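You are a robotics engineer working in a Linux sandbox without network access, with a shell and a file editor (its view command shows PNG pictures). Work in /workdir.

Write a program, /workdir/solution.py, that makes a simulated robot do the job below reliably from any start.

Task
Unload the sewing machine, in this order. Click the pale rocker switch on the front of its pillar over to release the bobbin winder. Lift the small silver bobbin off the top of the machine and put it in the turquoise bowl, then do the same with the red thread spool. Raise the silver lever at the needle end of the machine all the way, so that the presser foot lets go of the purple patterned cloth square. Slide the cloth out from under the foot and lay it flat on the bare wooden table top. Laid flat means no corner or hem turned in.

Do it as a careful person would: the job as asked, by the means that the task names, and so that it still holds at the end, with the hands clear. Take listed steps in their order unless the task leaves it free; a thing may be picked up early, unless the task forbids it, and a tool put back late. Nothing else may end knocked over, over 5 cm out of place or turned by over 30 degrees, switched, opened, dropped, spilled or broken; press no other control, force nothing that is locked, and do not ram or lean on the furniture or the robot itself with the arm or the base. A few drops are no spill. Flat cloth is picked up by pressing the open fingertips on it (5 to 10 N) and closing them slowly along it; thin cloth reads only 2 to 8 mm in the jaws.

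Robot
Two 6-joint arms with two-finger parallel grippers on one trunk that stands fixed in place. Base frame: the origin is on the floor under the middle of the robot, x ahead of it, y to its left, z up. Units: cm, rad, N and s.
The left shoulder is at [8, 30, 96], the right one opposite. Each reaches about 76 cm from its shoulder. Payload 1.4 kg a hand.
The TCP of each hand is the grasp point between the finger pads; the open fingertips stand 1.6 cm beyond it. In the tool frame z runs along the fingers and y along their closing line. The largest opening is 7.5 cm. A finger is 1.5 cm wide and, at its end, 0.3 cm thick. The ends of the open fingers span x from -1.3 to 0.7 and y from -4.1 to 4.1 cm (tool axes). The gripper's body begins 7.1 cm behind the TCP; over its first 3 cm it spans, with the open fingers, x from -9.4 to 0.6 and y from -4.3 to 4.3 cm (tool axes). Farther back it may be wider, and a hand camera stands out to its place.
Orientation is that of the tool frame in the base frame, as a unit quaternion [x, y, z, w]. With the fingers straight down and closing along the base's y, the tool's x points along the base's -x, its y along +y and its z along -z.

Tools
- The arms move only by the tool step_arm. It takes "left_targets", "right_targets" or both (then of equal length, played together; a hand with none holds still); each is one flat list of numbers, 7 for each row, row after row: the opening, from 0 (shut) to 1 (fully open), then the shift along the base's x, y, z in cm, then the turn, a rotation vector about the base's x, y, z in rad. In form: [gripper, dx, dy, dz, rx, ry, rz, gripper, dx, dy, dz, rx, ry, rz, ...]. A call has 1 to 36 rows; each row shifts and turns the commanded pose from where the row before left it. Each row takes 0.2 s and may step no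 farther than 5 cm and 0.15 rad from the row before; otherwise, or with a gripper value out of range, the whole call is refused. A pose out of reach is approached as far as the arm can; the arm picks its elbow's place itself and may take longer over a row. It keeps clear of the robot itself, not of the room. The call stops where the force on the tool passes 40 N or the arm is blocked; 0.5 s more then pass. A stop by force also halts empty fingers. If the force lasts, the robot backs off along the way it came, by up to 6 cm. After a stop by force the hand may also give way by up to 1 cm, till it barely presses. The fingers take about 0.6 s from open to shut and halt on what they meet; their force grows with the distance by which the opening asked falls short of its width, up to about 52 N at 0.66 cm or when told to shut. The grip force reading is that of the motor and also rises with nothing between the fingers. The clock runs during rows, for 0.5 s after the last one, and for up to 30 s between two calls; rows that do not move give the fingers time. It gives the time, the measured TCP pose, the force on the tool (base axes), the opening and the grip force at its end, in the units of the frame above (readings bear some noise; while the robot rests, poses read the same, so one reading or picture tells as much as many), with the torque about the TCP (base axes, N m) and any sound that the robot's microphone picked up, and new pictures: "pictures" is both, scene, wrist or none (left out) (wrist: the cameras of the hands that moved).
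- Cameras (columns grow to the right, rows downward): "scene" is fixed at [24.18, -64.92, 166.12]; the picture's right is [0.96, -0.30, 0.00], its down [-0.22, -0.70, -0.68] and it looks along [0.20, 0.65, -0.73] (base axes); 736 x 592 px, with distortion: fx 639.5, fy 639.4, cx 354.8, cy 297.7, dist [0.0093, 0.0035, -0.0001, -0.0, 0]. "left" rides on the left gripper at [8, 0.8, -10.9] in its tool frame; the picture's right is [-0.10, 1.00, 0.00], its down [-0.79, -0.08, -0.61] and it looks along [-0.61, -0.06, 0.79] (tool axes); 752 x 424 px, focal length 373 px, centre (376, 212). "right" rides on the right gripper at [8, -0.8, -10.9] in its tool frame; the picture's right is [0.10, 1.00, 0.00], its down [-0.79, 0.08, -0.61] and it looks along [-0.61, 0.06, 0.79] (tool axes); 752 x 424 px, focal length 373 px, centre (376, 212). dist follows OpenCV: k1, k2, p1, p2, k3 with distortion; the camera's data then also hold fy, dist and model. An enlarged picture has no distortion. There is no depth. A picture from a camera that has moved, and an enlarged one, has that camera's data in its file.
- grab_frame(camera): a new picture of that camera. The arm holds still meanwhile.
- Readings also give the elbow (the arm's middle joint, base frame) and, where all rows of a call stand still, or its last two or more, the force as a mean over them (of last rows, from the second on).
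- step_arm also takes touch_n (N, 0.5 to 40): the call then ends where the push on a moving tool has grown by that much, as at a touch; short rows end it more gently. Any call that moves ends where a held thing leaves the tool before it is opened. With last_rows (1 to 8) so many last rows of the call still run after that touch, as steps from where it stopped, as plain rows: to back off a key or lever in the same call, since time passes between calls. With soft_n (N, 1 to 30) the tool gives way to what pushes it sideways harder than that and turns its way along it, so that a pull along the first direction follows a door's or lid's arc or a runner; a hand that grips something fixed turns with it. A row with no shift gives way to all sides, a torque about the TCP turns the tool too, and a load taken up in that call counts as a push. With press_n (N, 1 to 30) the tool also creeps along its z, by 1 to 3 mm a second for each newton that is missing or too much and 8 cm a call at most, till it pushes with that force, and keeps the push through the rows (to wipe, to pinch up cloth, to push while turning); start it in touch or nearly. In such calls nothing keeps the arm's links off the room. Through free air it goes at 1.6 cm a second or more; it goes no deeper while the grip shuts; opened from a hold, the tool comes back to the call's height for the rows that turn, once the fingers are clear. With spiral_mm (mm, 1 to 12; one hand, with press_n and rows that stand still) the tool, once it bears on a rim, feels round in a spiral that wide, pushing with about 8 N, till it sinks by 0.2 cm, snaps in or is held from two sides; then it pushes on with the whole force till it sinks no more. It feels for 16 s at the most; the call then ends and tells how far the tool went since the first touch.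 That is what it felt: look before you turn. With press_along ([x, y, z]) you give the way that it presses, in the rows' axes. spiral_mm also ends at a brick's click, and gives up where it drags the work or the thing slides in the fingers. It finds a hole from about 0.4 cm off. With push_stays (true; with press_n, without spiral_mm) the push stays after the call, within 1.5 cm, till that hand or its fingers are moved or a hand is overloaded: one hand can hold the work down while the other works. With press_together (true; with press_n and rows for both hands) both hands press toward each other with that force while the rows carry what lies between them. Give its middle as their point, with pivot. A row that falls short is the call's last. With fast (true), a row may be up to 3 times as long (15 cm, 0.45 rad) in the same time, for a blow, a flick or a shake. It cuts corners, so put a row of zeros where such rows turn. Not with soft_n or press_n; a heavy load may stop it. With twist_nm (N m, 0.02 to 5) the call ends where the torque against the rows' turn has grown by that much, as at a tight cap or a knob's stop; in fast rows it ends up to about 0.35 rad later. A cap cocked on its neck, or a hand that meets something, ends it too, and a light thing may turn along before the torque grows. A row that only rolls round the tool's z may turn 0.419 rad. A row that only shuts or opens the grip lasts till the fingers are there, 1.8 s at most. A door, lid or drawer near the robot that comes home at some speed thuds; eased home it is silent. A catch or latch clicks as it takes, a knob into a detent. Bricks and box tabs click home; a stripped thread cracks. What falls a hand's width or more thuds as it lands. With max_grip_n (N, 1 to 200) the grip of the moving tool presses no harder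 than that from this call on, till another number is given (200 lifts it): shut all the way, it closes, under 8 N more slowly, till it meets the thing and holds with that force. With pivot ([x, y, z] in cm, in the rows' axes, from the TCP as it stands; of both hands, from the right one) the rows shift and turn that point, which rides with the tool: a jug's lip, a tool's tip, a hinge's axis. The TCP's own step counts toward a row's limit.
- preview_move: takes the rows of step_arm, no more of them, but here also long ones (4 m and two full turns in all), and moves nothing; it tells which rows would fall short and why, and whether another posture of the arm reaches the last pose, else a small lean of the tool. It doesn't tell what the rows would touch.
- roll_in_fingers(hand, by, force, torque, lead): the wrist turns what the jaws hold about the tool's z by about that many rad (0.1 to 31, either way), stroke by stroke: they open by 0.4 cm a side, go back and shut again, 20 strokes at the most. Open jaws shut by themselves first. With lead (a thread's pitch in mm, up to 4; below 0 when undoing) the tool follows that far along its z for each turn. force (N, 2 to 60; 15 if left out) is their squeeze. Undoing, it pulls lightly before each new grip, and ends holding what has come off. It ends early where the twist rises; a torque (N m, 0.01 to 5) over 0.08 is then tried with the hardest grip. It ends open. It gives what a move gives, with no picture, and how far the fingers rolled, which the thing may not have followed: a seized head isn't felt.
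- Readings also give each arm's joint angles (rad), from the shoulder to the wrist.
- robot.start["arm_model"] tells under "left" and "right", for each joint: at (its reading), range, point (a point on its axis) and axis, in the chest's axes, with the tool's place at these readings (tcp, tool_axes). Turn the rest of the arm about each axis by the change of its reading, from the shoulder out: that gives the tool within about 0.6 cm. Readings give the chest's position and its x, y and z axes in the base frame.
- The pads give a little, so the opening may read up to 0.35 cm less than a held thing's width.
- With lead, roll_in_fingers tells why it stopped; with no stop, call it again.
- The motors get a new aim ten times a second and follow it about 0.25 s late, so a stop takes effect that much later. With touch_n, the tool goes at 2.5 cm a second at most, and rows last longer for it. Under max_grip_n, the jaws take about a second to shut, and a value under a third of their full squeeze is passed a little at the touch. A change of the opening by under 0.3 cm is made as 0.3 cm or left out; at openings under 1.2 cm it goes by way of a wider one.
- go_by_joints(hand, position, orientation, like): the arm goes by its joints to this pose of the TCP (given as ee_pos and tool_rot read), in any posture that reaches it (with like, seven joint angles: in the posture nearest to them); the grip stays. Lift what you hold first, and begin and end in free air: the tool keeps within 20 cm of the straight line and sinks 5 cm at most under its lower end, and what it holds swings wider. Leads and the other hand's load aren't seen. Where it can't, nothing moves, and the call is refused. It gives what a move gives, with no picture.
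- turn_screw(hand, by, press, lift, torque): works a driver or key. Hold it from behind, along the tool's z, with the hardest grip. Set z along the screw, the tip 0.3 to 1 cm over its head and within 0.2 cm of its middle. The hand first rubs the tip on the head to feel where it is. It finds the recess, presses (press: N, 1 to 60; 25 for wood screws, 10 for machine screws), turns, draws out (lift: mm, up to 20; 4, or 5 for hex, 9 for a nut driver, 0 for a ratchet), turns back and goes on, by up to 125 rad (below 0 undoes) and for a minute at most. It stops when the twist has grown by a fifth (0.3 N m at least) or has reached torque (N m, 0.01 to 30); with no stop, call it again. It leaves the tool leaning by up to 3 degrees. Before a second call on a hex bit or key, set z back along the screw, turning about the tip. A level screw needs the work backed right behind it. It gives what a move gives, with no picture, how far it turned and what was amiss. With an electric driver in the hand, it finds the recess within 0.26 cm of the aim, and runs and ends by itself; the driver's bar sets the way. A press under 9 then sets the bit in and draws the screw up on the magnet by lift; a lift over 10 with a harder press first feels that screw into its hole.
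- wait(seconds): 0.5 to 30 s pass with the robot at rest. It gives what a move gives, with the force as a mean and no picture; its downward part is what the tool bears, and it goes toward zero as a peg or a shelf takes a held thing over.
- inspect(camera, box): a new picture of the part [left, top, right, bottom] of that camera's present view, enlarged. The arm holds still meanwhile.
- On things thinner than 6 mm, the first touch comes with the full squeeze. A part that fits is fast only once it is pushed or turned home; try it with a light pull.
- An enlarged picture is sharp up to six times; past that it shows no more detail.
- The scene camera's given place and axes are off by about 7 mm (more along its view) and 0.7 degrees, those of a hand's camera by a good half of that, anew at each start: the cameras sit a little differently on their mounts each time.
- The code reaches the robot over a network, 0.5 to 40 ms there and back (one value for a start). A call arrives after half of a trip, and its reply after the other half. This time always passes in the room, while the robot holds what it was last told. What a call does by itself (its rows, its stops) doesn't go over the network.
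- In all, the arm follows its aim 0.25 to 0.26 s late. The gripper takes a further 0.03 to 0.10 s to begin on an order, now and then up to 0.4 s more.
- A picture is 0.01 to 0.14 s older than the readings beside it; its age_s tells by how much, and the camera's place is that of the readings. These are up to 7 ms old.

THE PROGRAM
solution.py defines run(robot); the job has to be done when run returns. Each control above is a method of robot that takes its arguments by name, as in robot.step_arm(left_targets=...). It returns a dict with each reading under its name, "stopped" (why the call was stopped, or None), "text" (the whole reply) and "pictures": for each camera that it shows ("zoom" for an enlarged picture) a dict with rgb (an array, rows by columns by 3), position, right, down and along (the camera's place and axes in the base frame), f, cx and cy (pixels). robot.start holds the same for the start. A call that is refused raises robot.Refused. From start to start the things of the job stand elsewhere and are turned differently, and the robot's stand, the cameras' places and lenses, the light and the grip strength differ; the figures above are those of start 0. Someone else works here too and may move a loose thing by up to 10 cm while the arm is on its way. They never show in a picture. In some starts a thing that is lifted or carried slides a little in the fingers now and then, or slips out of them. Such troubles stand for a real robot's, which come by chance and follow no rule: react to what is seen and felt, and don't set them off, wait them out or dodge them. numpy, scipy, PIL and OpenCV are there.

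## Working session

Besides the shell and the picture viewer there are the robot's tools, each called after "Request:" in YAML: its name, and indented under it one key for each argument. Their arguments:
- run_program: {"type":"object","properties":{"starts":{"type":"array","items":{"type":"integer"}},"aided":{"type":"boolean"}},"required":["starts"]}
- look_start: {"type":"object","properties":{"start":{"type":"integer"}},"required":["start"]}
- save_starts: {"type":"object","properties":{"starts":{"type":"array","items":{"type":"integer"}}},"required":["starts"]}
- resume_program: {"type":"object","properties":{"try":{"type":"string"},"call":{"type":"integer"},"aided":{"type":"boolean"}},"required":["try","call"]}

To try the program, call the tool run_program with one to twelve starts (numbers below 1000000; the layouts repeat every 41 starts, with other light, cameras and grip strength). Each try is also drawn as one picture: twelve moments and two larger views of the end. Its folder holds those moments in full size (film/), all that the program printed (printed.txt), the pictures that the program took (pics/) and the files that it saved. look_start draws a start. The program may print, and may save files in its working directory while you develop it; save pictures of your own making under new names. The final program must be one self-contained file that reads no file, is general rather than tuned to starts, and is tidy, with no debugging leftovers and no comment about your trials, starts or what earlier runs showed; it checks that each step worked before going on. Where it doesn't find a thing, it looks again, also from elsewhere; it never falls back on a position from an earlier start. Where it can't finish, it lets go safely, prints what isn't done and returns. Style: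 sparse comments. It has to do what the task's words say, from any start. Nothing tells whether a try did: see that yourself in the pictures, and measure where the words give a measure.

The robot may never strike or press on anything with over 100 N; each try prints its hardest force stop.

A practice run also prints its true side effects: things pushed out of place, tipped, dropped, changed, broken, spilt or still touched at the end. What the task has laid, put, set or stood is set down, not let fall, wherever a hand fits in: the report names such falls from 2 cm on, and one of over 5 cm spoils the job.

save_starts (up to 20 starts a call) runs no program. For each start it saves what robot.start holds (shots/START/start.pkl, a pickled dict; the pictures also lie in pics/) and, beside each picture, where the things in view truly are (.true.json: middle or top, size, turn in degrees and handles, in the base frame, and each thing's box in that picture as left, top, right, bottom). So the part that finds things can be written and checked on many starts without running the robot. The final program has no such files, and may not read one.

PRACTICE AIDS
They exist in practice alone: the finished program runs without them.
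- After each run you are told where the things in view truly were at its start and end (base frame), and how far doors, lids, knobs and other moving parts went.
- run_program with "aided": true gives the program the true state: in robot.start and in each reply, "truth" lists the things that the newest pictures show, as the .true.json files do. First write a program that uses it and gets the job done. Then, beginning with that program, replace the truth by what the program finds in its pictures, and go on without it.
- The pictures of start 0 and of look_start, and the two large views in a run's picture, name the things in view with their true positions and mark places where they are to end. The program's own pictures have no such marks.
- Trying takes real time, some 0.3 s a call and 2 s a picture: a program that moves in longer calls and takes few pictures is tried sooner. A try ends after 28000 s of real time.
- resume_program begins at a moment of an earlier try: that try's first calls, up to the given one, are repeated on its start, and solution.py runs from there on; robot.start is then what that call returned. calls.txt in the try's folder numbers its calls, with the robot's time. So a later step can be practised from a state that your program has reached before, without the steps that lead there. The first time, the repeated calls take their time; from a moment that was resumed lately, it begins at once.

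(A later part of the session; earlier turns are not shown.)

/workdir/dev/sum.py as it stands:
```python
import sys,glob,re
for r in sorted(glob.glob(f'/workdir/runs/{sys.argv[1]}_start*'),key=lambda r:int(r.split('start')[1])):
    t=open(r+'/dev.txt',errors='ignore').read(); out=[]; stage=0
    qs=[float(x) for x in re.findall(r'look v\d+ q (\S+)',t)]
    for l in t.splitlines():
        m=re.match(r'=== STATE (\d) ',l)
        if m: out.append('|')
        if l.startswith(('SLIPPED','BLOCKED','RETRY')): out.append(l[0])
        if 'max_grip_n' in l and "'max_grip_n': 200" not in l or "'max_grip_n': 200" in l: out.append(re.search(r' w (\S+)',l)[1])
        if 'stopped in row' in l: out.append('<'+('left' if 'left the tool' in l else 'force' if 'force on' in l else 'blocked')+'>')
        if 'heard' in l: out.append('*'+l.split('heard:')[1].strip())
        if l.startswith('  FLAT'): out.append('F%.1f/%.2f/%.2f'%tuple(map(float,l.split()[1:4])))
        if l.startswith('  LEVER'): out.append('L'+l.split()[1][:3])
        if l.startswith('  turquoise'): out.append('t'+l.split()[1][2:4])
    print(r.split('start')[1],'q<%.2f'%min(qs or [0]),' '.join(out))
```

Request:
run_program:
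  starts: [27,2,3,5,7,9,10,11]
  aided: true

```text
start 27: the program ran to its end; ended at 146 s after 118 calls; force stops 0; side effects: bobbin is still touched; picture: runs/032_start27/film.png
truly, at the start (base frame, cm): bobbin winder clutch middle [69.9, -22.1, 95.0], turned to 16.0 degrees (shut 0.0, open 16.0); bobbin middle [73.9, -20.2, 101.2], turned -135.0 degrees; turquoise bowl middle [61.8, -33.9, 78.5], turned 144.0 degrees; red thread spool middle [68.6, -14.8, 102.4], turned -135.0 degrees; unsewn pot holder middle [55.2, -3.8, 81.8], its own corners [[45.9, -3.5, 81.9], [54.7, -12.7, 81.8], [64.3, -4.3, 81.8], [55.5, 5.0, 81.8]], 100% lying open; mending table top [40.3, 14.8, 76.0], turned -45.0 degrees; iron heat dial middle [44.9, 28.6, 83.9], turned to 0.0 degrees (shut 0.0, open 270.0); iron middle [43.8, 29.7, 83.6], turned -45.0 degrees; iron cord middle [32.4, 52.8, 80.9]; thread tension knob middle [52.8, -4.5, 94.5], turned to 0.0 degrees (shut 0.0, open 240.0); stitch length knob middle [69.4, -22.5, 89.0], turned to 0.0 degrees (shut 0.0, open 180.0); sewing machine middle [65.1, -11.3, 88.7], turned -45.0 degrees; creased tea towel middle [1.6, 40.8, 77.5], its own corners [[-20.4, 44.4, 77.5], [3.3, 20.7, 77.5], [21.7, 36.6, 77.5], [-2.0, 60.4, 77.5]], 100% lying open; presser foot middle [56.3, -1.7, 83.7], slid to 1.2 (shut 0.0, open 1.2); table ironing board middle [1.4, 41.0, 76.7], turned -45.0 degrees; blue thread spool middle [70.7, -42.4, 78.2], turned -135.0 degrees
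truly, at the end (base frame, cm): bobbin winder clutch middle [69.9, -22.1, 95.1], turned to 0.0 degrees (shut 0.0, open 16.0); bobbin middle [41.0, -26.6, 99.8], turned -121.0 degrees; turquoise bowl middle [61.8, -33.9, 78.5], turned 144.0 degrees; red thread spool middle [68.6, -14.8, 102.4], turned -135.0 degrees; presser foot lever middle [53.4, 2.1, 90.3], turned to 50.0 degrees (shut 0.0, open 50.0); unsewn pot holder middle [55.2, -3.8, 81.8], its own corners [[45.9, -3.5, 81.9], [54.8, -12.7, 81.8], [64.3, -4.3, 81.8], [55.5, 5.0, 81.8]], 100% lying open; mending table top [40.3, 14.8, 76.0], turned -45.0 degrees; thread tension knob middle [52.8, -4.5, 94.5], turned to 0.0 degrees (shut 0.0, open 240.0); iron plug middle [34.5, 60.0, 99.0], turned -45.0 degrees; iron heat dial middle [44.9, 28.6, 83.9], turned to 0.0 degrees (shut 0.0, open 270.0); stitch length knob middle [69.4, -22.5, 89.0], turned to 0.0 degrees (shut 0.0, open 180.0); iron cord middle [32.4, 52.8, 80.9]; iron middle [43.8, 29.7, 83.6], turned -45.0 degrees; sewing machine middle [65.1, -11.3, 88.7], turned -45.0 degrees; presser foot middle [56.3, -1.7, 83.7], slid to 1.2 (shut 0.0, open 1.2); sewing machine flywheel middle [77.4, -23.7, 96.5], turned to 0.0 degrees (shut 0.0, open 360.0)
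truly, parts that move: bobbin winder clutch turns from 0 (shut) to 16 (open) degrees: 16 at the start, -0 to 16 on the way, 0 at the end; iron heat dial turns from 0 (shut) to 270 (open) degrees: 0 at the start, 0 to 0 on the way, 0 at the end; thread tension knob turns from 0 (shut) to 240 (open) degrees: 0 at the start, 0 to 0 on the way, 0 at the end; stitch length knob turns from 0 (shut) to 180 (open) degrees: 0 at the start, 0 to 0 on the way, 0 at the end; presser foot slides from 0 (shut) to 12 (open) mm: 12 at the start, 12 to 12 on the way, 12 at the end; sewing machine flywheel turns from 0 (shut) to 360 (open) degrees: -0 at the start, -0 to -0 on the way, 0 at the end; sewing machine crank turns from 0 (shut) to 360 (open) degrees: -0 at the start, -0 to -0 on the way, 0 at the end; presser foot lever turns from 0 (shut) to 50 (open) degrees: 50 at the start, 50 to 50 on the way, 50 at the end
Could not put the bobbin in the bowl: it failed again and again.
Not done: put the bobbin in the bowl, put the spool in the bowl, raise the lever, lay the cloth on the table.

start 2: the program ran to its end; ended at 356 s after 327 calls; force stops 0; side effects: none; picture: runs/032_start2/film.png
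truly, at the start (base frame, cm): bobbin winder clutch middle [69.9, -15.0, 95.0], turned to 16.0 degrees (shut 0.0, open 16.0); bobbin middle [73.9, -13.1, 101.2], turned -135.0 degrees; turquoise bowl middle [61.0, -29.3, 78.5], turned 166.0 degrees; red thread spool middle [68.6, -7.8, 102.4], turned -135.0 degrees; presser foot lever middle [53.4, 9.1, 90.3], turned to 50.0 degrees (shut 0.0, open 50.0); unsewn pot holder middle [55.2, 3.2, 81.8], its own corners [[45.9, 3.6, 81.9], [54.7, -5.6, 81.8], [64.3, 2.8, 81.8], [55.5, 12.0, 81.8]], 100% lying open; mending table top [40.3, 21.9, 76.0], turned -45.0 degrees; iron heat dial middle [44.9, 35.7, 83.9], turned to 0.0 degrees (shut 0.0, open 270.0); iron middle [43.8, 36.8, 83.6], turned -45.0 degrees; presser foot middle [56.3, 5.4, 83.7], slid to 1.2 (shut 0.0, open 1.2); thread tension knob middle [52.8, 2.6, 94.5], turned to 0.0 degrees (shut 0.0, open 240.0); iron cord middle [32.4, 59.9, 80.9]; blue thread spool middle [70.7, -35.4, 78.2], turned -135.0 degrees; stitch length knob middle [69.4, -15.4, 89.0], turned to 0.0 degrees (shut 0.0, open 180.0); sewing machine middle [65.1, -4.2, 88.7], turned -45.0 degrees; iron plug middle [34.5, 67.0, 99.0], turned -45.0 degrees
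truly, at the end (base frame, cm): bobbin winder clutch middle [69.9, -15.0, 95.1], turned to 0.0 degrees (shut 0.0, open 16.0); bobbin middle [61.6, -29.3, 77.4], turned -88.0 degrees; turquoise bowl middle [61.0, -29.3, 78.5], turned 167.0 degrees; red thread spool middle [59.7, -29.1, 79.0], turned -127.0 degrees; presser foot lever middle [52.8, 9.7, 92.0], turned to 0.0 degrees (shut 0.0, open 50.0); unsewn pot holder middle [32.5, 24.1, 76.5], its own corners [[23.7, 24.8, 77.3], [31.5, 15.8, 76.3], [41.6, 23.3, 76.3], [32.7, 32.3, 76.3]], 99% lying open; mending table top [40.3, 21.9, 76.0], turned -45.0 degrees; creased tea towel middle [1.6, 47.9, 77.5], its own corners [[-20.4, 51.4, 77.5], [3.3, 27.7, 77.5], [21.7, 43.7, 77.5], [-2.0, 67.4, 77.5]], 100% lying open; table ironing board middle [1.4, 48.1, 76.7], turned -45.0 degrees; iron heat dial middle [44.9, 35.7, 83.9], turned to 0.0 degrees (shut 0.0, open 270.0); iron middle [43.8, 36.8, 83.6], turned -45.0 degrees; iron plug middle [34.5, 67.0, 99.0], turned -45.0 degrees; iron cord middle [32.4, 59.9, 80.9]
truly, parts that move: bobbin winder clutch turns from 0 (shut) to 16 (open) degrees: 16 at the start, -0 to 16 on the way, 0 at the end; presser foot lever turns from 0 (shut) to 50 (open) degrees: 50 at the start, -0 to 50 on the way, 0 at the end; iron heat dial turns from 0 (shut) to 270 (open) degrees: 0 at the start, 0 to 0 on the way, 0 at the end; presser foot slides from 0 (shut) to 12 (open) mm: 12 at the start, 0 to 12 on the way, 0 at the end; thread tension knob turns from 0 (shut) to 240 (open) degrees: 0 at the start, 0 to 0 on the way, 0 at the end; stitch length knob turns from 0 (shut) to 180 (open) degrees: 0 at the start, 0 to 0 on the way, 0 at the end; sewing machine flywheel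 turns from 0 (shut) to 360 (open) degrees: -0 at the start, -0 to -0 on the way, -0 at the end; sewing machine crank turns from 0 (shut) to 360 (open) degrees: -0 at the start, -0 to -0 on the way, -0 at the end
Could not lay the cloth on the table: it failed again and again.
Not done: lay the cloth on the table.

start 3: the program ran to its end; ended at 372 s after 296 calls; force stops 0; side effects: none; picture: runs/032_start3/film.png
truly, at the start (base frame, cm): bobbin winder clutch middle [69.9, -15.0, 95.0], turned to 16.0 degrees (shut 0.0, open 16.0); bobbin middle [73.9, -13.1, 101.2], turned -135.0 degrees; turquoise bowl middle [58.3, -23.9, 78.5], turned -123.0 degrees; red thread spool middle [68.6, -7.8, 102.4], turned -135.0 degrees; presser foot lever middle [53.4, 9.1, 90.3], turned to 50.0 degrees (shut 0.0, open 50.0); unsewn pot holder middle [55.2, 3.2, 81.8], its own corners [[45.9, 3.6, 81.9], [54.7, -5.6, 81.8], [64.3, 2.8, 81.8], [55.5, 12.0, 81.8]], 100% lying open; mending table top [40.3, 21.9, 76.0], turned -45.0 degrees; iron heat dial middle [44.9, 35.7, 83.9], turned to 0.0 degrees (shut 0.0, open 270.0); iron middle [43.8, 36.8, 83.6], turned -45.0 degrees; presser foot middle [56.3, 5.4, 83.7], slid to 1.2 (shut 0.0, open 1.2); thread tension knob middle [52.8, 2.6, 94.5], turned to 0.0 degrees (shut 0.0, open 240.0); blue thread spool middle [70.7, -35.4, 78.2], turned -135.0 degrees; sewing machine middle [65.1, -4.2, 88.7], turned -45.0 degrees; thread drawer middle [69.6, -23.8, 62.8], slid to 0.0 (shut 0.0, open 32.8); sewing machine flywheel middle [77.4, -16.6, 96.5], turned to -0.0 degrees (shut 0.0, open 360.0); sewing machine crank middle [82.0, -21.2, 91.2], turned to -0.0 degrees (shut 0.0, open 360.0)
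truly, at the end (base frame, cm): bobbin winder clutch middle [69.9, -15.0, 95.1], turned to 0.0 degrees (shut 0.0, open 16.0); bobbin middle [59.6, -23.3, 77.4], turned -77.0 degrees; turquoise bowl middle [58.3, -23.9, 78.5], turned -123.0 degrees; red thread spool middle [57.7, -24.8, 78.0], turned -130.0 degrees; presser foot lever middle [52.8, 9.7, 92.0], turned to 0.0 degrees (shut 0.0, open 50.0); unsewn pot holder middle [32.7, 24.5, 76.6], its own corners [[23.6, 23.8, 77.5], [32.3, 16.6, 76.3], [41.8, 24.8, 76.3], [31.7, 32.3, 76.3]], 92% lying open; mending table top [40.3, 21.9, 76.0], turned -45.0 degrees; iron heat dial middle [44.9, 35.7, 83.9], turned to 0.0 degrees (shut 0.0, open 270.0); iron middle [43.8, 36.8, 83.6], turned -45.0 degrees; creased tea towel middle [1.6, 47.9, 77.5], its own corners [[-20.4, 51.4, 77.5], [3.3, 27.7, 77.5], [21.7, 43.7, 77.5], [-2.0, 67.4, 77.5]], 100% lying open; table ironing board middle [1.4, 48.1, 76.7], turned -45.0 degrees; presser foot middle [56.3, 5.4, 84.9], slid to 0.0 (shut 0.0, open 1.2); thread tension knob middle [52.8, 2.6, 94.5], turned to 0.0 degrees (shut 0.0, open 240.0)
truly, parts that move: bobbin winder clutch turns from 0 (shut) to 16 (open) degrees: 16 at the start, -0 to 16 on the way, 0 at the end; presser foot lever turns from 0 (shut) to 50 (open) degrees: 50 at the start, -0 to 50 on the way, 0 at the end; iron heat dial turns from 0 (shut) to 270 (open) degrees: 0 at the start, 0 to 0 on the way, 0 at the end; presser foot slides from 0 (shut) to 12 (open) mm: 12 at the start, -0 to 12 on the way, 0 at the end; thread tension knob turns from 0 (shut) to 240 (open) degrees: 0 at the start, 0 to 0 on the way, 0 at the end; thread drawer slides from 0 (shut) to 328 (open) mm: 0 at the start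, 0 to 0 on the way, 0 at the end; sewing machine flywheel turns from 0 (shut) to 360 (open) degrees: -0 at the start, -0 to -0 on the way, -0 at the end; sewing machine crank turns from 0 (shut) to 360 (open) degrees: -0 at the start, -0 to -0 on the way, -0 at the end
Could not lay the cloth on the table: it failed again and again.
Not done: lay the cloth on the table.

start 5: the program ran to its end; ended at 360 s after 249 calls; force stops 0; side effects: none; picture: runs/032_start5/film.png
truly, at the start (base frame, cm): bobbin winder clutch middle [69.9, -15.0, 95.0], turned to 16.0 degrees (shut 0.0, open 16.0); bobbin middle [73.9, -13.1, 101.2], turned -135.0 degrees; turquoise bowl middle [54.7, -24.4, 78.5], turned -139.0 degrees; red thread spool middle [68.6, -7.8, 102.4], turned -135.0 degrees; presser foot lever middle [53.4, 9.1, 90.3], turned to 50.0 degrees (shut 0.0, open 50.0); unsewn pot holder middle [55.2, 3.2, 81.8], its own corners [[45.9, 3.6, 81.9], [54.7, -5.6, 81.8], [64.3, 2.8, 81.8], [55.5, 12.0, 81.8]], 100% lying open; mending table top [40.3, 21.9, 76.0], turned -45.0 degrees; iron heat dial middle [44.9, 35.7, 83.9], turned to 0.0 degrees (shut 0.0, open 270.0); iron middle [43.8, 36.8, 83.6], turned -45.0 degrees; presser foot middle [56.3, 5.4, 83.7], slid to 1.2 (shut 0.0, open 1.2); thread tension knob middle [52.8, 2.6, 94.5], turned to 0.0 degrees (shut 0.0, open 240.0); iron cord middle [32.4, 59.9, 80.9]; stitch length knob middle [69.4, -15.4, 89.0], turned to 0.0 degrees (shut 0.0, open 180.0); blue thread spool middle [70.7, -35.4, 78.2], turned -135.0 degrees; sewing machine middle [65.1, -4.2, 88.7], turned -45.0 degrees; thread drawer middle [69.6, -23.8, 62.8], slid to 0.0 (shut 0.0, open 32.8)
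truly, at the end (base frame, cm): bobbin winder clutch middle [69.9, -15.0, 95.1], turned to 0.0 degrees (shut 0.0, open 16.0); bobbin middle [55.6, -24.2, 77.4], turned -85.0 degrees; turquoise bowl middle [54.7, -24.4, 78.5], turned -139.0 degrees; red thread spool middle [53.7, -24.4, 79.0], turned -120.0 degrees; presser foot lever middle [52.8, 9.7, 92.0], turned to 0.0 degrees (shut 0.0, open 50.0); unsewn pot holder middle [32.8, 24.8, 76.4], its own corners [[23.5, 24.0, 76.8], [33.2, 16.4, 76.3], [41.8, 25.5, 76.3], [31.8, 33.3, 76.3]], 100% lying open; mending table top [40.3, 21.9, 76.0], turned -45.0 degrees; iron heat dial middle [44.9, 35.7, 83.9], turned to 0.0 degrees (shut 0.0, open 270.0); iron middle [43.8, 36.8, 83.6], turned -45.0 degrees; creased tea towel middle [1.6, 47.9, 77.5], its own corners [[-20.4, 51.4, 77.5], [3.3, 27.7, 77.5], [21.7, 43.7, 77.5], [-2.0, 67.4, 77.5]], 100% lying open; table ironing board middle [1.4, 48.1, 76.7], turned -45.0 degrees; iron cord middle [32.4, 59.9, 80.9]; thread tension knob middle [52.8, 2.6, 94.5], turned to 0.0 degrees (shut 0.0, open 240.0)
truly, parts that move: bobbin winder clutch turns from 0 (shut) to 16 (open) degrees: 16 at the start, -0 to 16 on the way, 0 at the end; presser foot lever turns from 0 (shut) to 50 (open) degrees: 50 at the start, -0 to 50 on the way, 0 at the end; iron heat dial turns from 0 (shut) to 270 (open) degrees: 0 at the start, 0 to 0 on the way, 0 at the end; presser foot slides from 0 (shut) to 12 (open) mm: 12 at the start, -0 to 12 on the way, 0 at the end; thread tension knob turns from 0 (shut) to 240 (open) degrees: 0 at the start, 0 to 0 on the way, 0 at the end; stitch length knob turns from 0 (shut) to 180 (open) degrees: 0 at the start, 0 to 0 on the way, 0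 at the end; thread drawer slides from 0 (shut) to 328 (open) mm: 0 at the start, 0 to 0 on the way, 0 at the end; sewing machine flywheel turns from 0 (shut) to 360 (open) degrees: -0 at the start, -0 to -0 on the way, -0 at the end
Could not lay the cloth on the table: it failed again and again.
Not done: lay the cloth on the table.

start 7: the program ran to its end; ended at 373 s after 324 calls; force stops 0; side effects: none; picture: runs/032_start7/film.png
truly, at the start (base frame, cm): bobbin winder clutch middle [69.9, -15.0, 95.0], turned to 16.0 degrees (shut 0.0, open 16.0); bobbin middle [73.9, -13.1, 101.2], turned -135.0 degrees; turquoise bowl middle [59.3, -26.2, 78.5], turned -69.0 degrees; red thread spool middle [68.6, -7.8, 102.4], turned -135.0 degrees; presser foot lever middle [53.4, 9.1, 90.3], turned to 50.0 degrees (shut 0.0, open 50.0); unsewn pot holder middle [55.2, 3.2, 81.8], its own corners [[45.9, 3.6, 81.9], [54.7, -5.6, 81.8], [64.3, 2.8, 81.8], [55.5, 12.0, 81.8]], 100% lying open; mending table top [40.3, 21.9, 76.0], turned -45.0 degrees; iron heat dial middle [44.9, 35.7, 83.9], turned to 0.0 degrees (shut 0.0, open 270.0); iron middle [43.8, 36.8, 83.6], turned -45.0 degrees; presser foot middle [56.3, 5.4, 83.7], slid to 1.2 (shut 0.0, open 1.2); thread tension knob middle [52.8, 2.6, 94.5], turned to 0.0 degrees (shut 0.0, open 240.0); iron cord middle [32.4, 59.9, 80.9]; blue thread spool middle [70.7, -35.4, 78.2], turned -135.0 degrees; stitch length knob middle [69.4, -15.4, 89.0], turned to 0.0 degrees (shut 0.0, open 180.0); sewing machine middle [65.1, -4.2, 88.7], turned -45.0 degrees; iron plug middle [34.5, 67.0, 99.0], turned -45.0 degrees
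truly, at the end (base frame, cm): bobbin winder clutch middle [69.9, -15.0, 95.1], turned to 0.0 degrees (shut 0.0, open 16.0); bobbin middle [60.0, -26.3, 77.4], turned -87.0 degrees; turquoise bowl middle [59.3, -26.2, 78.5], turned -68.0 degrees; red thread spool middle [58.0, -26.0, 78.9], turned -153.0 degrees; presser foot lever middle [52.8, 9.7, 92.0], turned to 0.0 degrees (shut 0.0, open 50.0); unsewn pot holder middle [30.4, 26.0, 76.4], its own corners [[21.4, 26.9, 76.4], [29.1, 17.9, 76.3], [39.3, 24.7, 76.3], [31.4, 34.4, 76.3]], 99% lying open; mending table top [40.3, 21.9, 76.0], turned -45.0 degrees; creased tea towel middle [1.6, 47.9, 77.5], its own corners [[-20.4, 51.4, 77.5], [3.3, 27.7, 77.5], [21.7, 43.7, 77.5], [-2.0, 67.4, 77.5]], 100% lying open; table ironing board middle [1.4, 48.1, 76.7], turned -45.0 degrees; iron heat dial middle [44.9, 35.7, 83.9], turned to 0.0 degrees (shut 0.0, open 270.0); iron middle [43.8, 36.8, 83.6], turned -45.0 degrees; iron cord middle [32.4, 59.9, 80.9]; iron plug middle [34.5, 67.0, 99.0], turned -45.0 degrees
truly, parts that move: bobbin winder clutch turns from 0 (shut) to 16 (open) degrees: 16 at the start, -0 to 16 on the way, 0 at the end; presser foot lever turns from 0 (shut) to 50 (open) degrees: 50 at the start, -0 to 50 on the way, 0 at the end; iron heat dial turns from 0 (shut) to 270 (open) degrees: 0 at the start, 0 to 0 on the way, 0 at the end; presser foot slides from 0 (shut) to 12 (open) mm: 12 at the start, 0 to 12 on the way, 0 at the end; thread tension knob turns from 0 (shut) to 240 (open) degrees: 0 at the start, 0 to 0 on the way, 0 at the end; stitch length knob turns from 0 (shut) to 180 (open) degrees: 0 at the start, 0 to 0 on the way, 0 at the end; sewing machine flywheel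 turns from 0 (shut) to 360 (open) degrees: -0 at the start, -0 to -0 on the way, 0 at the end; sewing machine crank turns from 0 (shut) to 360 (open) degrees: -0 at the start, -0 to -0 on the way, 0 at the end
Could not lay the cloth on the table: it failed again and again.
Not done: lay the cloth on the table.

start 9: the program ran to its end; ended at 360 s after 240 calls; force stops 0; side effects: none; picture: runs/032_start9/film.png
truly, at the start (base frame, cm): bobbin winder clutch middle [76.9, -22.1, 95.0], turned to 16.0 degrees (shut 0.0, open 16.0); bobbin middle [81.0, -20.2, 101.2], turned -135.0 degrees; turquoise bowl middle [58.5, -26.3, 78.5], turned -24.0 degrees; red thread spool middle [75.7, -14.8, 102.4], turned -135.0 degrees; presser foot lever middle [60.4, 2.1, 90.3], turned to 50.0 degrees (shut 0.0, open 50.0); unsewn pot holder middle [62.3, -3.8, 81.8], its own corners [[52.9, -3.5, 81.9], [61.8, -12.7, 81.8], [71.4, -4.3, 81.8], [62.5, 5.0, 81.8]], 100% lying open; mending table top [47.4, 14.8, 76.0], turned -45.0 degrees; iron heat dial middle [52.0, 28.6, 83.9], turned to 0.0 degrees (shut 0.0, open 270.0); iron middle [50.9, 29.7, 83.6], turned -45.0 degrees; iron cord middle [39.4, 52.8, 80.9]; iron plug middle [41.6, 60.0, 99.0], turned -45.0 degrees; thread tension knob middle [59.9, -4.5, 94.5], turned to 0.0 degrees (shut 0.0, open 240.0); creased tea towel middle [8.7, 40.8, 77.5], its own corners [[-13.3, 44.4, 77.5], [10.4, 20.7, 77.5], [28.8, 36.6, 77.5], [5.0, 60.4, 77.5]], 100% lying open; table ironing board middle [8.5, 41.0, 76.7], turned -45.0 degrees; presser foot middle [63.4, -1.7, 83.7], slid to 1.2 (shut 0.0, open 1.2); stitch length knob middle [76.5, -22.5, 89.0], turned to 0.0 degrees (shut 0.0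, open 180.0)
truly, at the end (base frame, cm): bobbin winder clutch middle [76.9, -22.1, 95.1], turned to 0.0 degrees (shut 0.0, open 16.0); bobbin middle [58.1, -24.5, 77.4], turned 102.0 degrees; turquoise bowl middle [58.6, -26.3, 78.5], turned -24.0 degrees; red thread spool middle [58.5, -26.7, 77.9], turned -78.0 degrees; presser foot lever middle [59.9, 2.6, 92.0], turned to 0.0 degrees (shut 0.0, open 50.0); unsewn pot holder middle [39.5, 16.8, 76.8], its own corners [[30.1, 17.5, 77.4], [39.1, 9.5, 76.3], [47.9, 18.5, 76.3], [41.7, 21.7, 76.3]], 76% lying open; mending table top [47.4, 14.8, 76.0], turned -45.0 degrees; iron heat dial middle [52.0, 28.6, 83.9], turned to 0.0 degrees (shut 0.0, open 270.0); iron middle [50.9, 29.7, 83.6], turned -45.0 degrees; creased tea towel middle [8.7, 40.8, 77.5], its own corners [[-13.3, 44.4, 77.5], [10.4, 20.7, 77.5], [28.8, 36.6, 77.5], [5.0, 60.4, 77.5]], 100% lying open; table ironing board middle [8.5, 41.0, 76.7], turned -45.0 degrees; presser foot middle [63.4, -1.7, 84.9], slid to 0.0 (shut 0.0, open 1.2); thread tension knob middle [59.9, -4.5, 94.5], turned to 0.0 degrees (shut 0.0, open 240.0); iron cord middle [39.4, 52.8, 80.9]
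truly, parts that move: bobbin winder clutch turns from 0 (shut) to 16 (open) degrees: 16 at the start, -0 to 16 on the way, 0 at the end; presser foot lever turns from 0 (shut) to 50 (open) degrees: 50 at the start, -0 to 50 on the way, 0 at the end; iron heat dial turns from 0 (shut) to 270 (open) degrees: 0 at the start, 0 to 0 on the way, 0 at the end; thread tension knob turns from 0 (shut) to 240 (open) degrees: 0 at the start, 0 to 0 on the way, 0 at the end; presser foot slides from 0 (shut) to 12 (open) mm: 12 at the start, -0 to 12 on the way, 0 at the end; stitch length knob turns from 0 (shut) to 180 (open) degrees: 0 at the start, 0 to 0 on the way, 0 at the end; sewing machine flywheel turns from 0 (shut) to 360 (open) degrees: -0 at the start, -0 to -0 on the way, 0 at the end; sewing machine crank turns from 0 (shut) to 360 (open) degrees: -0 at the start, -0 to -0 on the way, 0 at the end
Could not lay the cloth on the table: it failed again and again.
Not done: lay the cloth on the table.

start 10: the program ran to its end; ended at 402 s after 342 calls; force stops 1, the hardest at 40 N; side effects: none; picture: runs/032_start10/film.png
truly, at the start (base frame, cm): bobbin winder clutch middle [69.9, -7.9, 95.0], turned to 16.0 degrees (shut 0.0, open 16.0); bobbin middle [73.9, -6.0, 101.2], turned -135.0 degrees; turquoise bowl middle [56.1, -14.8, 78.5], turned 136.0 degrees; red thread spool middle [68.6, -0.7, 102.4], turned -135.0 degrees; presser foot lever middle [53.4, 16.2, 90.3], turned to 50.0 degrees (shut 0.0, open 50.0); unsewn pot holder middle [55.2, 10.3, 81.8], its own corners [[45.9, 10.7, 81.9], [54.7, 1.4, 81.8], [64.3, 9.9, 81.8], [55.5, 19.1, 81.8]], 100% lying open; mending table top [40.3, 29.0, 76.0], turned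 -45.0 degrees; iron heat dial middle [44.9, 42.8, 83.9], turned to 0.0 degrees (shut 0.0, open 270.0); iron middle [43.8, 43.8, 83.6], turned -45.0 degrees; presser foot middle [56.3, 12.5, 83.7], slid to 1.2 (shut 0.0, open 1.2); thread tension knob middle [52.8, 9.7, 94.5], turned to 0.0 degrees (shut 0.0, open 240.0); blue thread spool middle [70.7, -28.3, 78.2], turned -135.0 degrees; stitch length knob middle [69.4, -8.3, 89.0], turned to 0.0 degrees (shut 0.0, open 180.0); sewing machine middle [65.1, 2.8, 88.7], turned -45.0 degrees; iron cord middle [32.4, 66.9, 80.9]; thread drawer middle [69.6, -16.7, 62.8], slid to 0.0 (shut 0.0, open 32.8)
truly, at the end (base frame, cm): bobbin winder clutch middle [69.9, -7.9, 95.1], turned to 0.0 degrees (shut 0.0, open 16.0); bobbin middle [56.6, -14.5, 77.4], turned -72.0 degrees; turquoise bowl middle [56.1, -14.8, 78.5], turned 136.0 degrees; red thread spool middle [54.8, -15.1, 79.0], turned -104.0 degrees; presser foot lever middle [52.8, 16.8, 92.0], turned to 0.0 degrees (shut 0.0, open 50.0); unsewn pot holder middle [31.1, 30.3, 76.4], its own corners [[21.8, 29.3, 76.6], [31.9, 21.7, 76.3], [40.1, 31.3, 76.5], [30.3, 38.7, 76.3]], 100% lying open; mending table top [40.3, 29.0, 76.0], turned -45.0 degrees; creased tea towel middle [1.6, 54.9, 77.5], its own corners [[-20.4, 58.5, 77.5], [3.3, 34.8, 77.5], [21.7, 50.7, 77.5], [-2.0, 74.5, 77.5]], 100% lying open; iron heat dial middle [44.9, 42.8, 83.9], turned to 0.0 degrees (shut 0.0, open 270.0); table ironing board middle [1.4, 55.2, 76.7], turned -45.0 degrees; iron middle [43.8, 43.8, 83.6], turned -45.0 degrees
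truly, parts that move: bobbin winder clutch turns from 0 (shut) to 16 (open) degrees: 16 at the start, 0 to 16 on the way, 0 at the end; presser foot lever turns from 0 (shut) to 50 (open) degrees: 50 at the start, -0 to 50 on the way, 0 at the end; iron heat dial turns from 0 (shut) to 270 (open) degrees: 0 at the start, 0 to 0 on the way, 0 at the end; presser foot slides from 0 (shut) to 12 (open) mm: 12 at the start, -0 to 12 on the way, 0 at the end; thread tension knob turns from 0 (shut) to 240 (open) degrees: 0 at the start, 0 to 0 on the way, 0 at the end; stitch length knob turns from 0 (shut) to 180 (open) degrees: 0 at the start, 0 to 0 on the way, 0 at the end; thread drawer slides from 0 (shut) to 328 (open) mm: 0 at the start, 0 to 0 on the way, 0 at the end; sewing machine flywheel turns from 0 (shut) to 360 (open) degrees: -0 at the start, -0 to -0 on the way, 0 at the end
Could not lay the cloth on the table: it failed again and again.
Not done: lay the cloth on the table.

start 11: the program ran to its end; ended at 357 s after 331 calls; force stops 0; side effects: none; picture: runs/032_start11/film.png
truly, at the start (base frame, cm): bobbin winder clutch middle [62.8, -15.0, 95.0], turned to 16.0 degrees (shut 0.0, open 16.0); bobbin middle [66.8, -13.1, 101.2], turned -135.0 degrees; turquoise bowl middle [48.9, -25.9, 78.5], turned -51.0 degrees; red thread spool middle [61.5, -7.8, 102.4], turned -135.0 degrees; presser foot lever middle [46.3, 9.1, 90.3], turned to 50.0 degrees (shut 0.0, open 50.0); unsewn pot holder middle [48.2, 3.2, 81.8], its own corners [[38.8, 3.6, 81.9], [47.7, -5.6, 81.8], [57.2, 2.8, 81.8], [48.4, 12.0, 81.8]], 100% lying open; mending table top [33.2, 21.9, 76.0], turned -45.0 degrees; iron heat dial middle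 [37.8, 35.7, 83.9], turned to 0.0 degrees (shut 0.0, open 270.0); iron middle [36.8, 36.8, 83.6], turned -45.0 degrees; blue thread spool middle [63.6, -35.4, 78.2], turned -135.0 degrees; stitch length knob middle [62.4, -15.4, 89.0], turned to 0.0 degrees (shut 0.0, open 180.0); presser foot middle [49.2, 5.4, 83.7], slid to 1.2 (shut 0.0, open 1.2); iron cord middle [25.3, 59.9, 80.9]; thread tension knob middle [45.7, 2.6, 94.5], turned to 0.0 degrees (shut 0.0, open 240.0); sewing machine middle [58.0, -4.2, 88.7], turned -45.0 degrees; sewing machine flywheel middle [70.4, -16.6, 96.5], turned to -0.0 degrees (shut 0.0, open 360.0)
truly, at the end (base frame, cm): bobbin winder clutch middle [62.8, -15.0, 95.1], turned to 0.0 degrees (shut 0.0, open 16.0); bobbin middle [49.6, -25.7, 77.4], turned -82.0 degrees; turquoise bowl middle [48.9, -25.9, 78.5], turned -51.0 degrees; red thread spool middle [47.7, -26.1, 78.9], turned -124.0 degrees; presser foot lever middle [45.8, 9.7, 92.0], turned to 0.0 degrees (shut 0.0, open 50.0); unsewn pot holder middle [23.0, 25.2, 76.5], its own corners [[14.3, 27.9, 76.9], [20.3, 17.6, 76.3], [31.6, 22.5, 76.3], [25.3, 33.1, 76.3]], 98% lying open; mending table top [33.2, 21.9, 76.0], turned -45.0 degrees; iron middle [36.8, 36.8, 83.6], turned -45.0 degrees; creased tea towel middle [-5.4, 47.9, 77.5], its own corners [[-27.4, 51.4, 77.5], [-3.7, 27.7, 77.5], [14.7, 43.7, 77.5], [-9.1, 67.4, 77.5]], 100% lying open; table ironing board middle [-5.7, 48.1, 76.7], turned -45.0 degrees; thread tension knob middle [45.7, 2.6, 94.5], turned to 0.0 degrees (shut 0.0, open 240.0)
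truly, parts that move: bobbin winder clutch turns from 0 (shut) to 16 (open) degrees: 16 at the start, 0 to 16 on the way, 0 at the end; presser foot lever turns from 0 (shut) to 50 (open) degrees: 50 at the start, -0 to 50 on the way, 0 at the end; iron heat dial turns from 0 (shut) to 270 (open) degrees: 0 at the start, 0 to 0 on the way, 0 at the end; stitch length knob turns from 0 (shut) to 180 (open) degrees: 0 at the start, 0 to 0 on the way, 0 at the end; presser foot slides from 0 (shut) to 12 (open) mm: 12 at the start, 0 to 12 on the way, 0 at the end; thread tension knob turns from 0 (shut) to 240 (open) degrees: 0 at the start, 0 to 0 on the way, 0 at the end; sewing machine flywheel turns from 0 (shut) to 360 (open) degrees: -0 at the start, -0 to -0 on the way, 0 at the end; thread drawer slides from 0 (shut) to 328 (open) mm: 0 at the start, 0 to 0 on the way, 0 at the end
Could not lay the cloth on the table: it failed again and again.
Not done: lay the cloth on the table.
```

```bash
cd /workdir && python3 dev/sum.py 032; wc -l src/*.py; ls runs | tail -20
```

```text
2 q<0.30 | | *click | 1.98 t83 t89 t55 | 2.85 t85 t93 t65 | 0.99 L0.0 | F6.2/0.94/1.12 0.42 R F0.7/0.92/1.11 0.42 <left> R F0.7/0.91/1.13 0.49 R F0.7/0.88/1.14 0.42 R F0.7/0.85/1.13 0.0 R F0.7/0.85/1.14 0.0 R
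3 q<0.42 | | *click | 1.98 t78 t86 t58 | 2.88 t81 t85 t55 | 0.96 L0.0 | F6.2/0.96/1.10 0.54 R F0.7/0.91/1.11 0.33 R F0.7/0.75/1.22 0.0 R F0.7/0.85/1.20 1.32 <left> R F0.7/0.36/1.21 0.0 R F0.7/0.87/1.14 0.45 R
5 q<0.55 | | *click | 1.98 t84 t86 t65 | 2.86 t82 t82 t63 | 0.97 L0.0 | F6.2/0.97/1.11 0.38 R F0.7/0.91/1.11 0.43 R F0.7/0.85/1.14 0.45 R F0.7/0.75/1.17 0.46 R F0.7/0.80/1.16 1.19 <left> R F0.7/0.86/1.14 0.43 R
7 q<0.45 | | *click | 2.0 t81 t82 t58 | 2.85 t81 t81 t63 | 0.96 L0.0 | F6.2/0.94/1.11 0.41 R F0.7/0.91/1.11 0.41 R F0.7/0.91/1.12 0.44 R F0.7/0.77/1.17 0.52 R F0.7/0.89/1.11 0.0 R F0.7/0.88/1.12 0.0 R
9 q<0.52 | | *click | 1.98 t80 t82 t53 | 2.84 t80 t85 t60 | 0.97 L0.0 | F6.2/0.90/1.16 0.43 R F0.7/0.59/1.23 0.61 <left> R F0.7/0.62/1.23 0.72 <left> R F0.7/0.62/1.20 0.4 R F0.7/0.61/1.17 0.43 R F0.7/0.63/1.17 0.43 R
10 q<0.29 | | <force> *click | 2.0 t81 t85 t59 | 2.85 t79 t84 t62 | 0.97 L0.0 | F6.2/0.93/1.12 0.42 R F0.7/0.80/1.16 0.0 R F0.7/0.91/1.12 0.43 R F0.7/0.74/1.23 0.0 R F0.7/0.74/1.19 0.38 R F0.7/0.69/1.28 0.0 R
11 q<0.45 | | *click | 1.99 t77 t80 t51 | 2.83 t76 t81 t58 | 0.97 L0.0 | F6.2/0.94/1.13 0.39 R F0.7/0.95/1.12 0.39 R F0.7/0.76/1.19 0.0 R F0.7/0.76/1.19 0.0 R F0.7/0.75/1.19 0.0 R F0.7/0.70/1.20 0.54 R
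27 q<0.54 | | *click | 2.0 t73 t64 t40 R t69 t65 t39 R t69 t65 t40 R t70 t65 t39 R t70 t66 t40 R t69 t63 t41 R
  525 src/a_vision.py
  328 src/b_hand.py
  332 src/c_job.py
  124 src/z_dev.py
 1309 total
029_start4
030_start1
030_start14
030_start23
030_start27
030_start30
030_start40
030_start6
030_start8
031_start14
031_start27
031_start40
032_start10
032_start11
032_start2
032_start27
032_start3
032_start5
032_start7
032_start9
```

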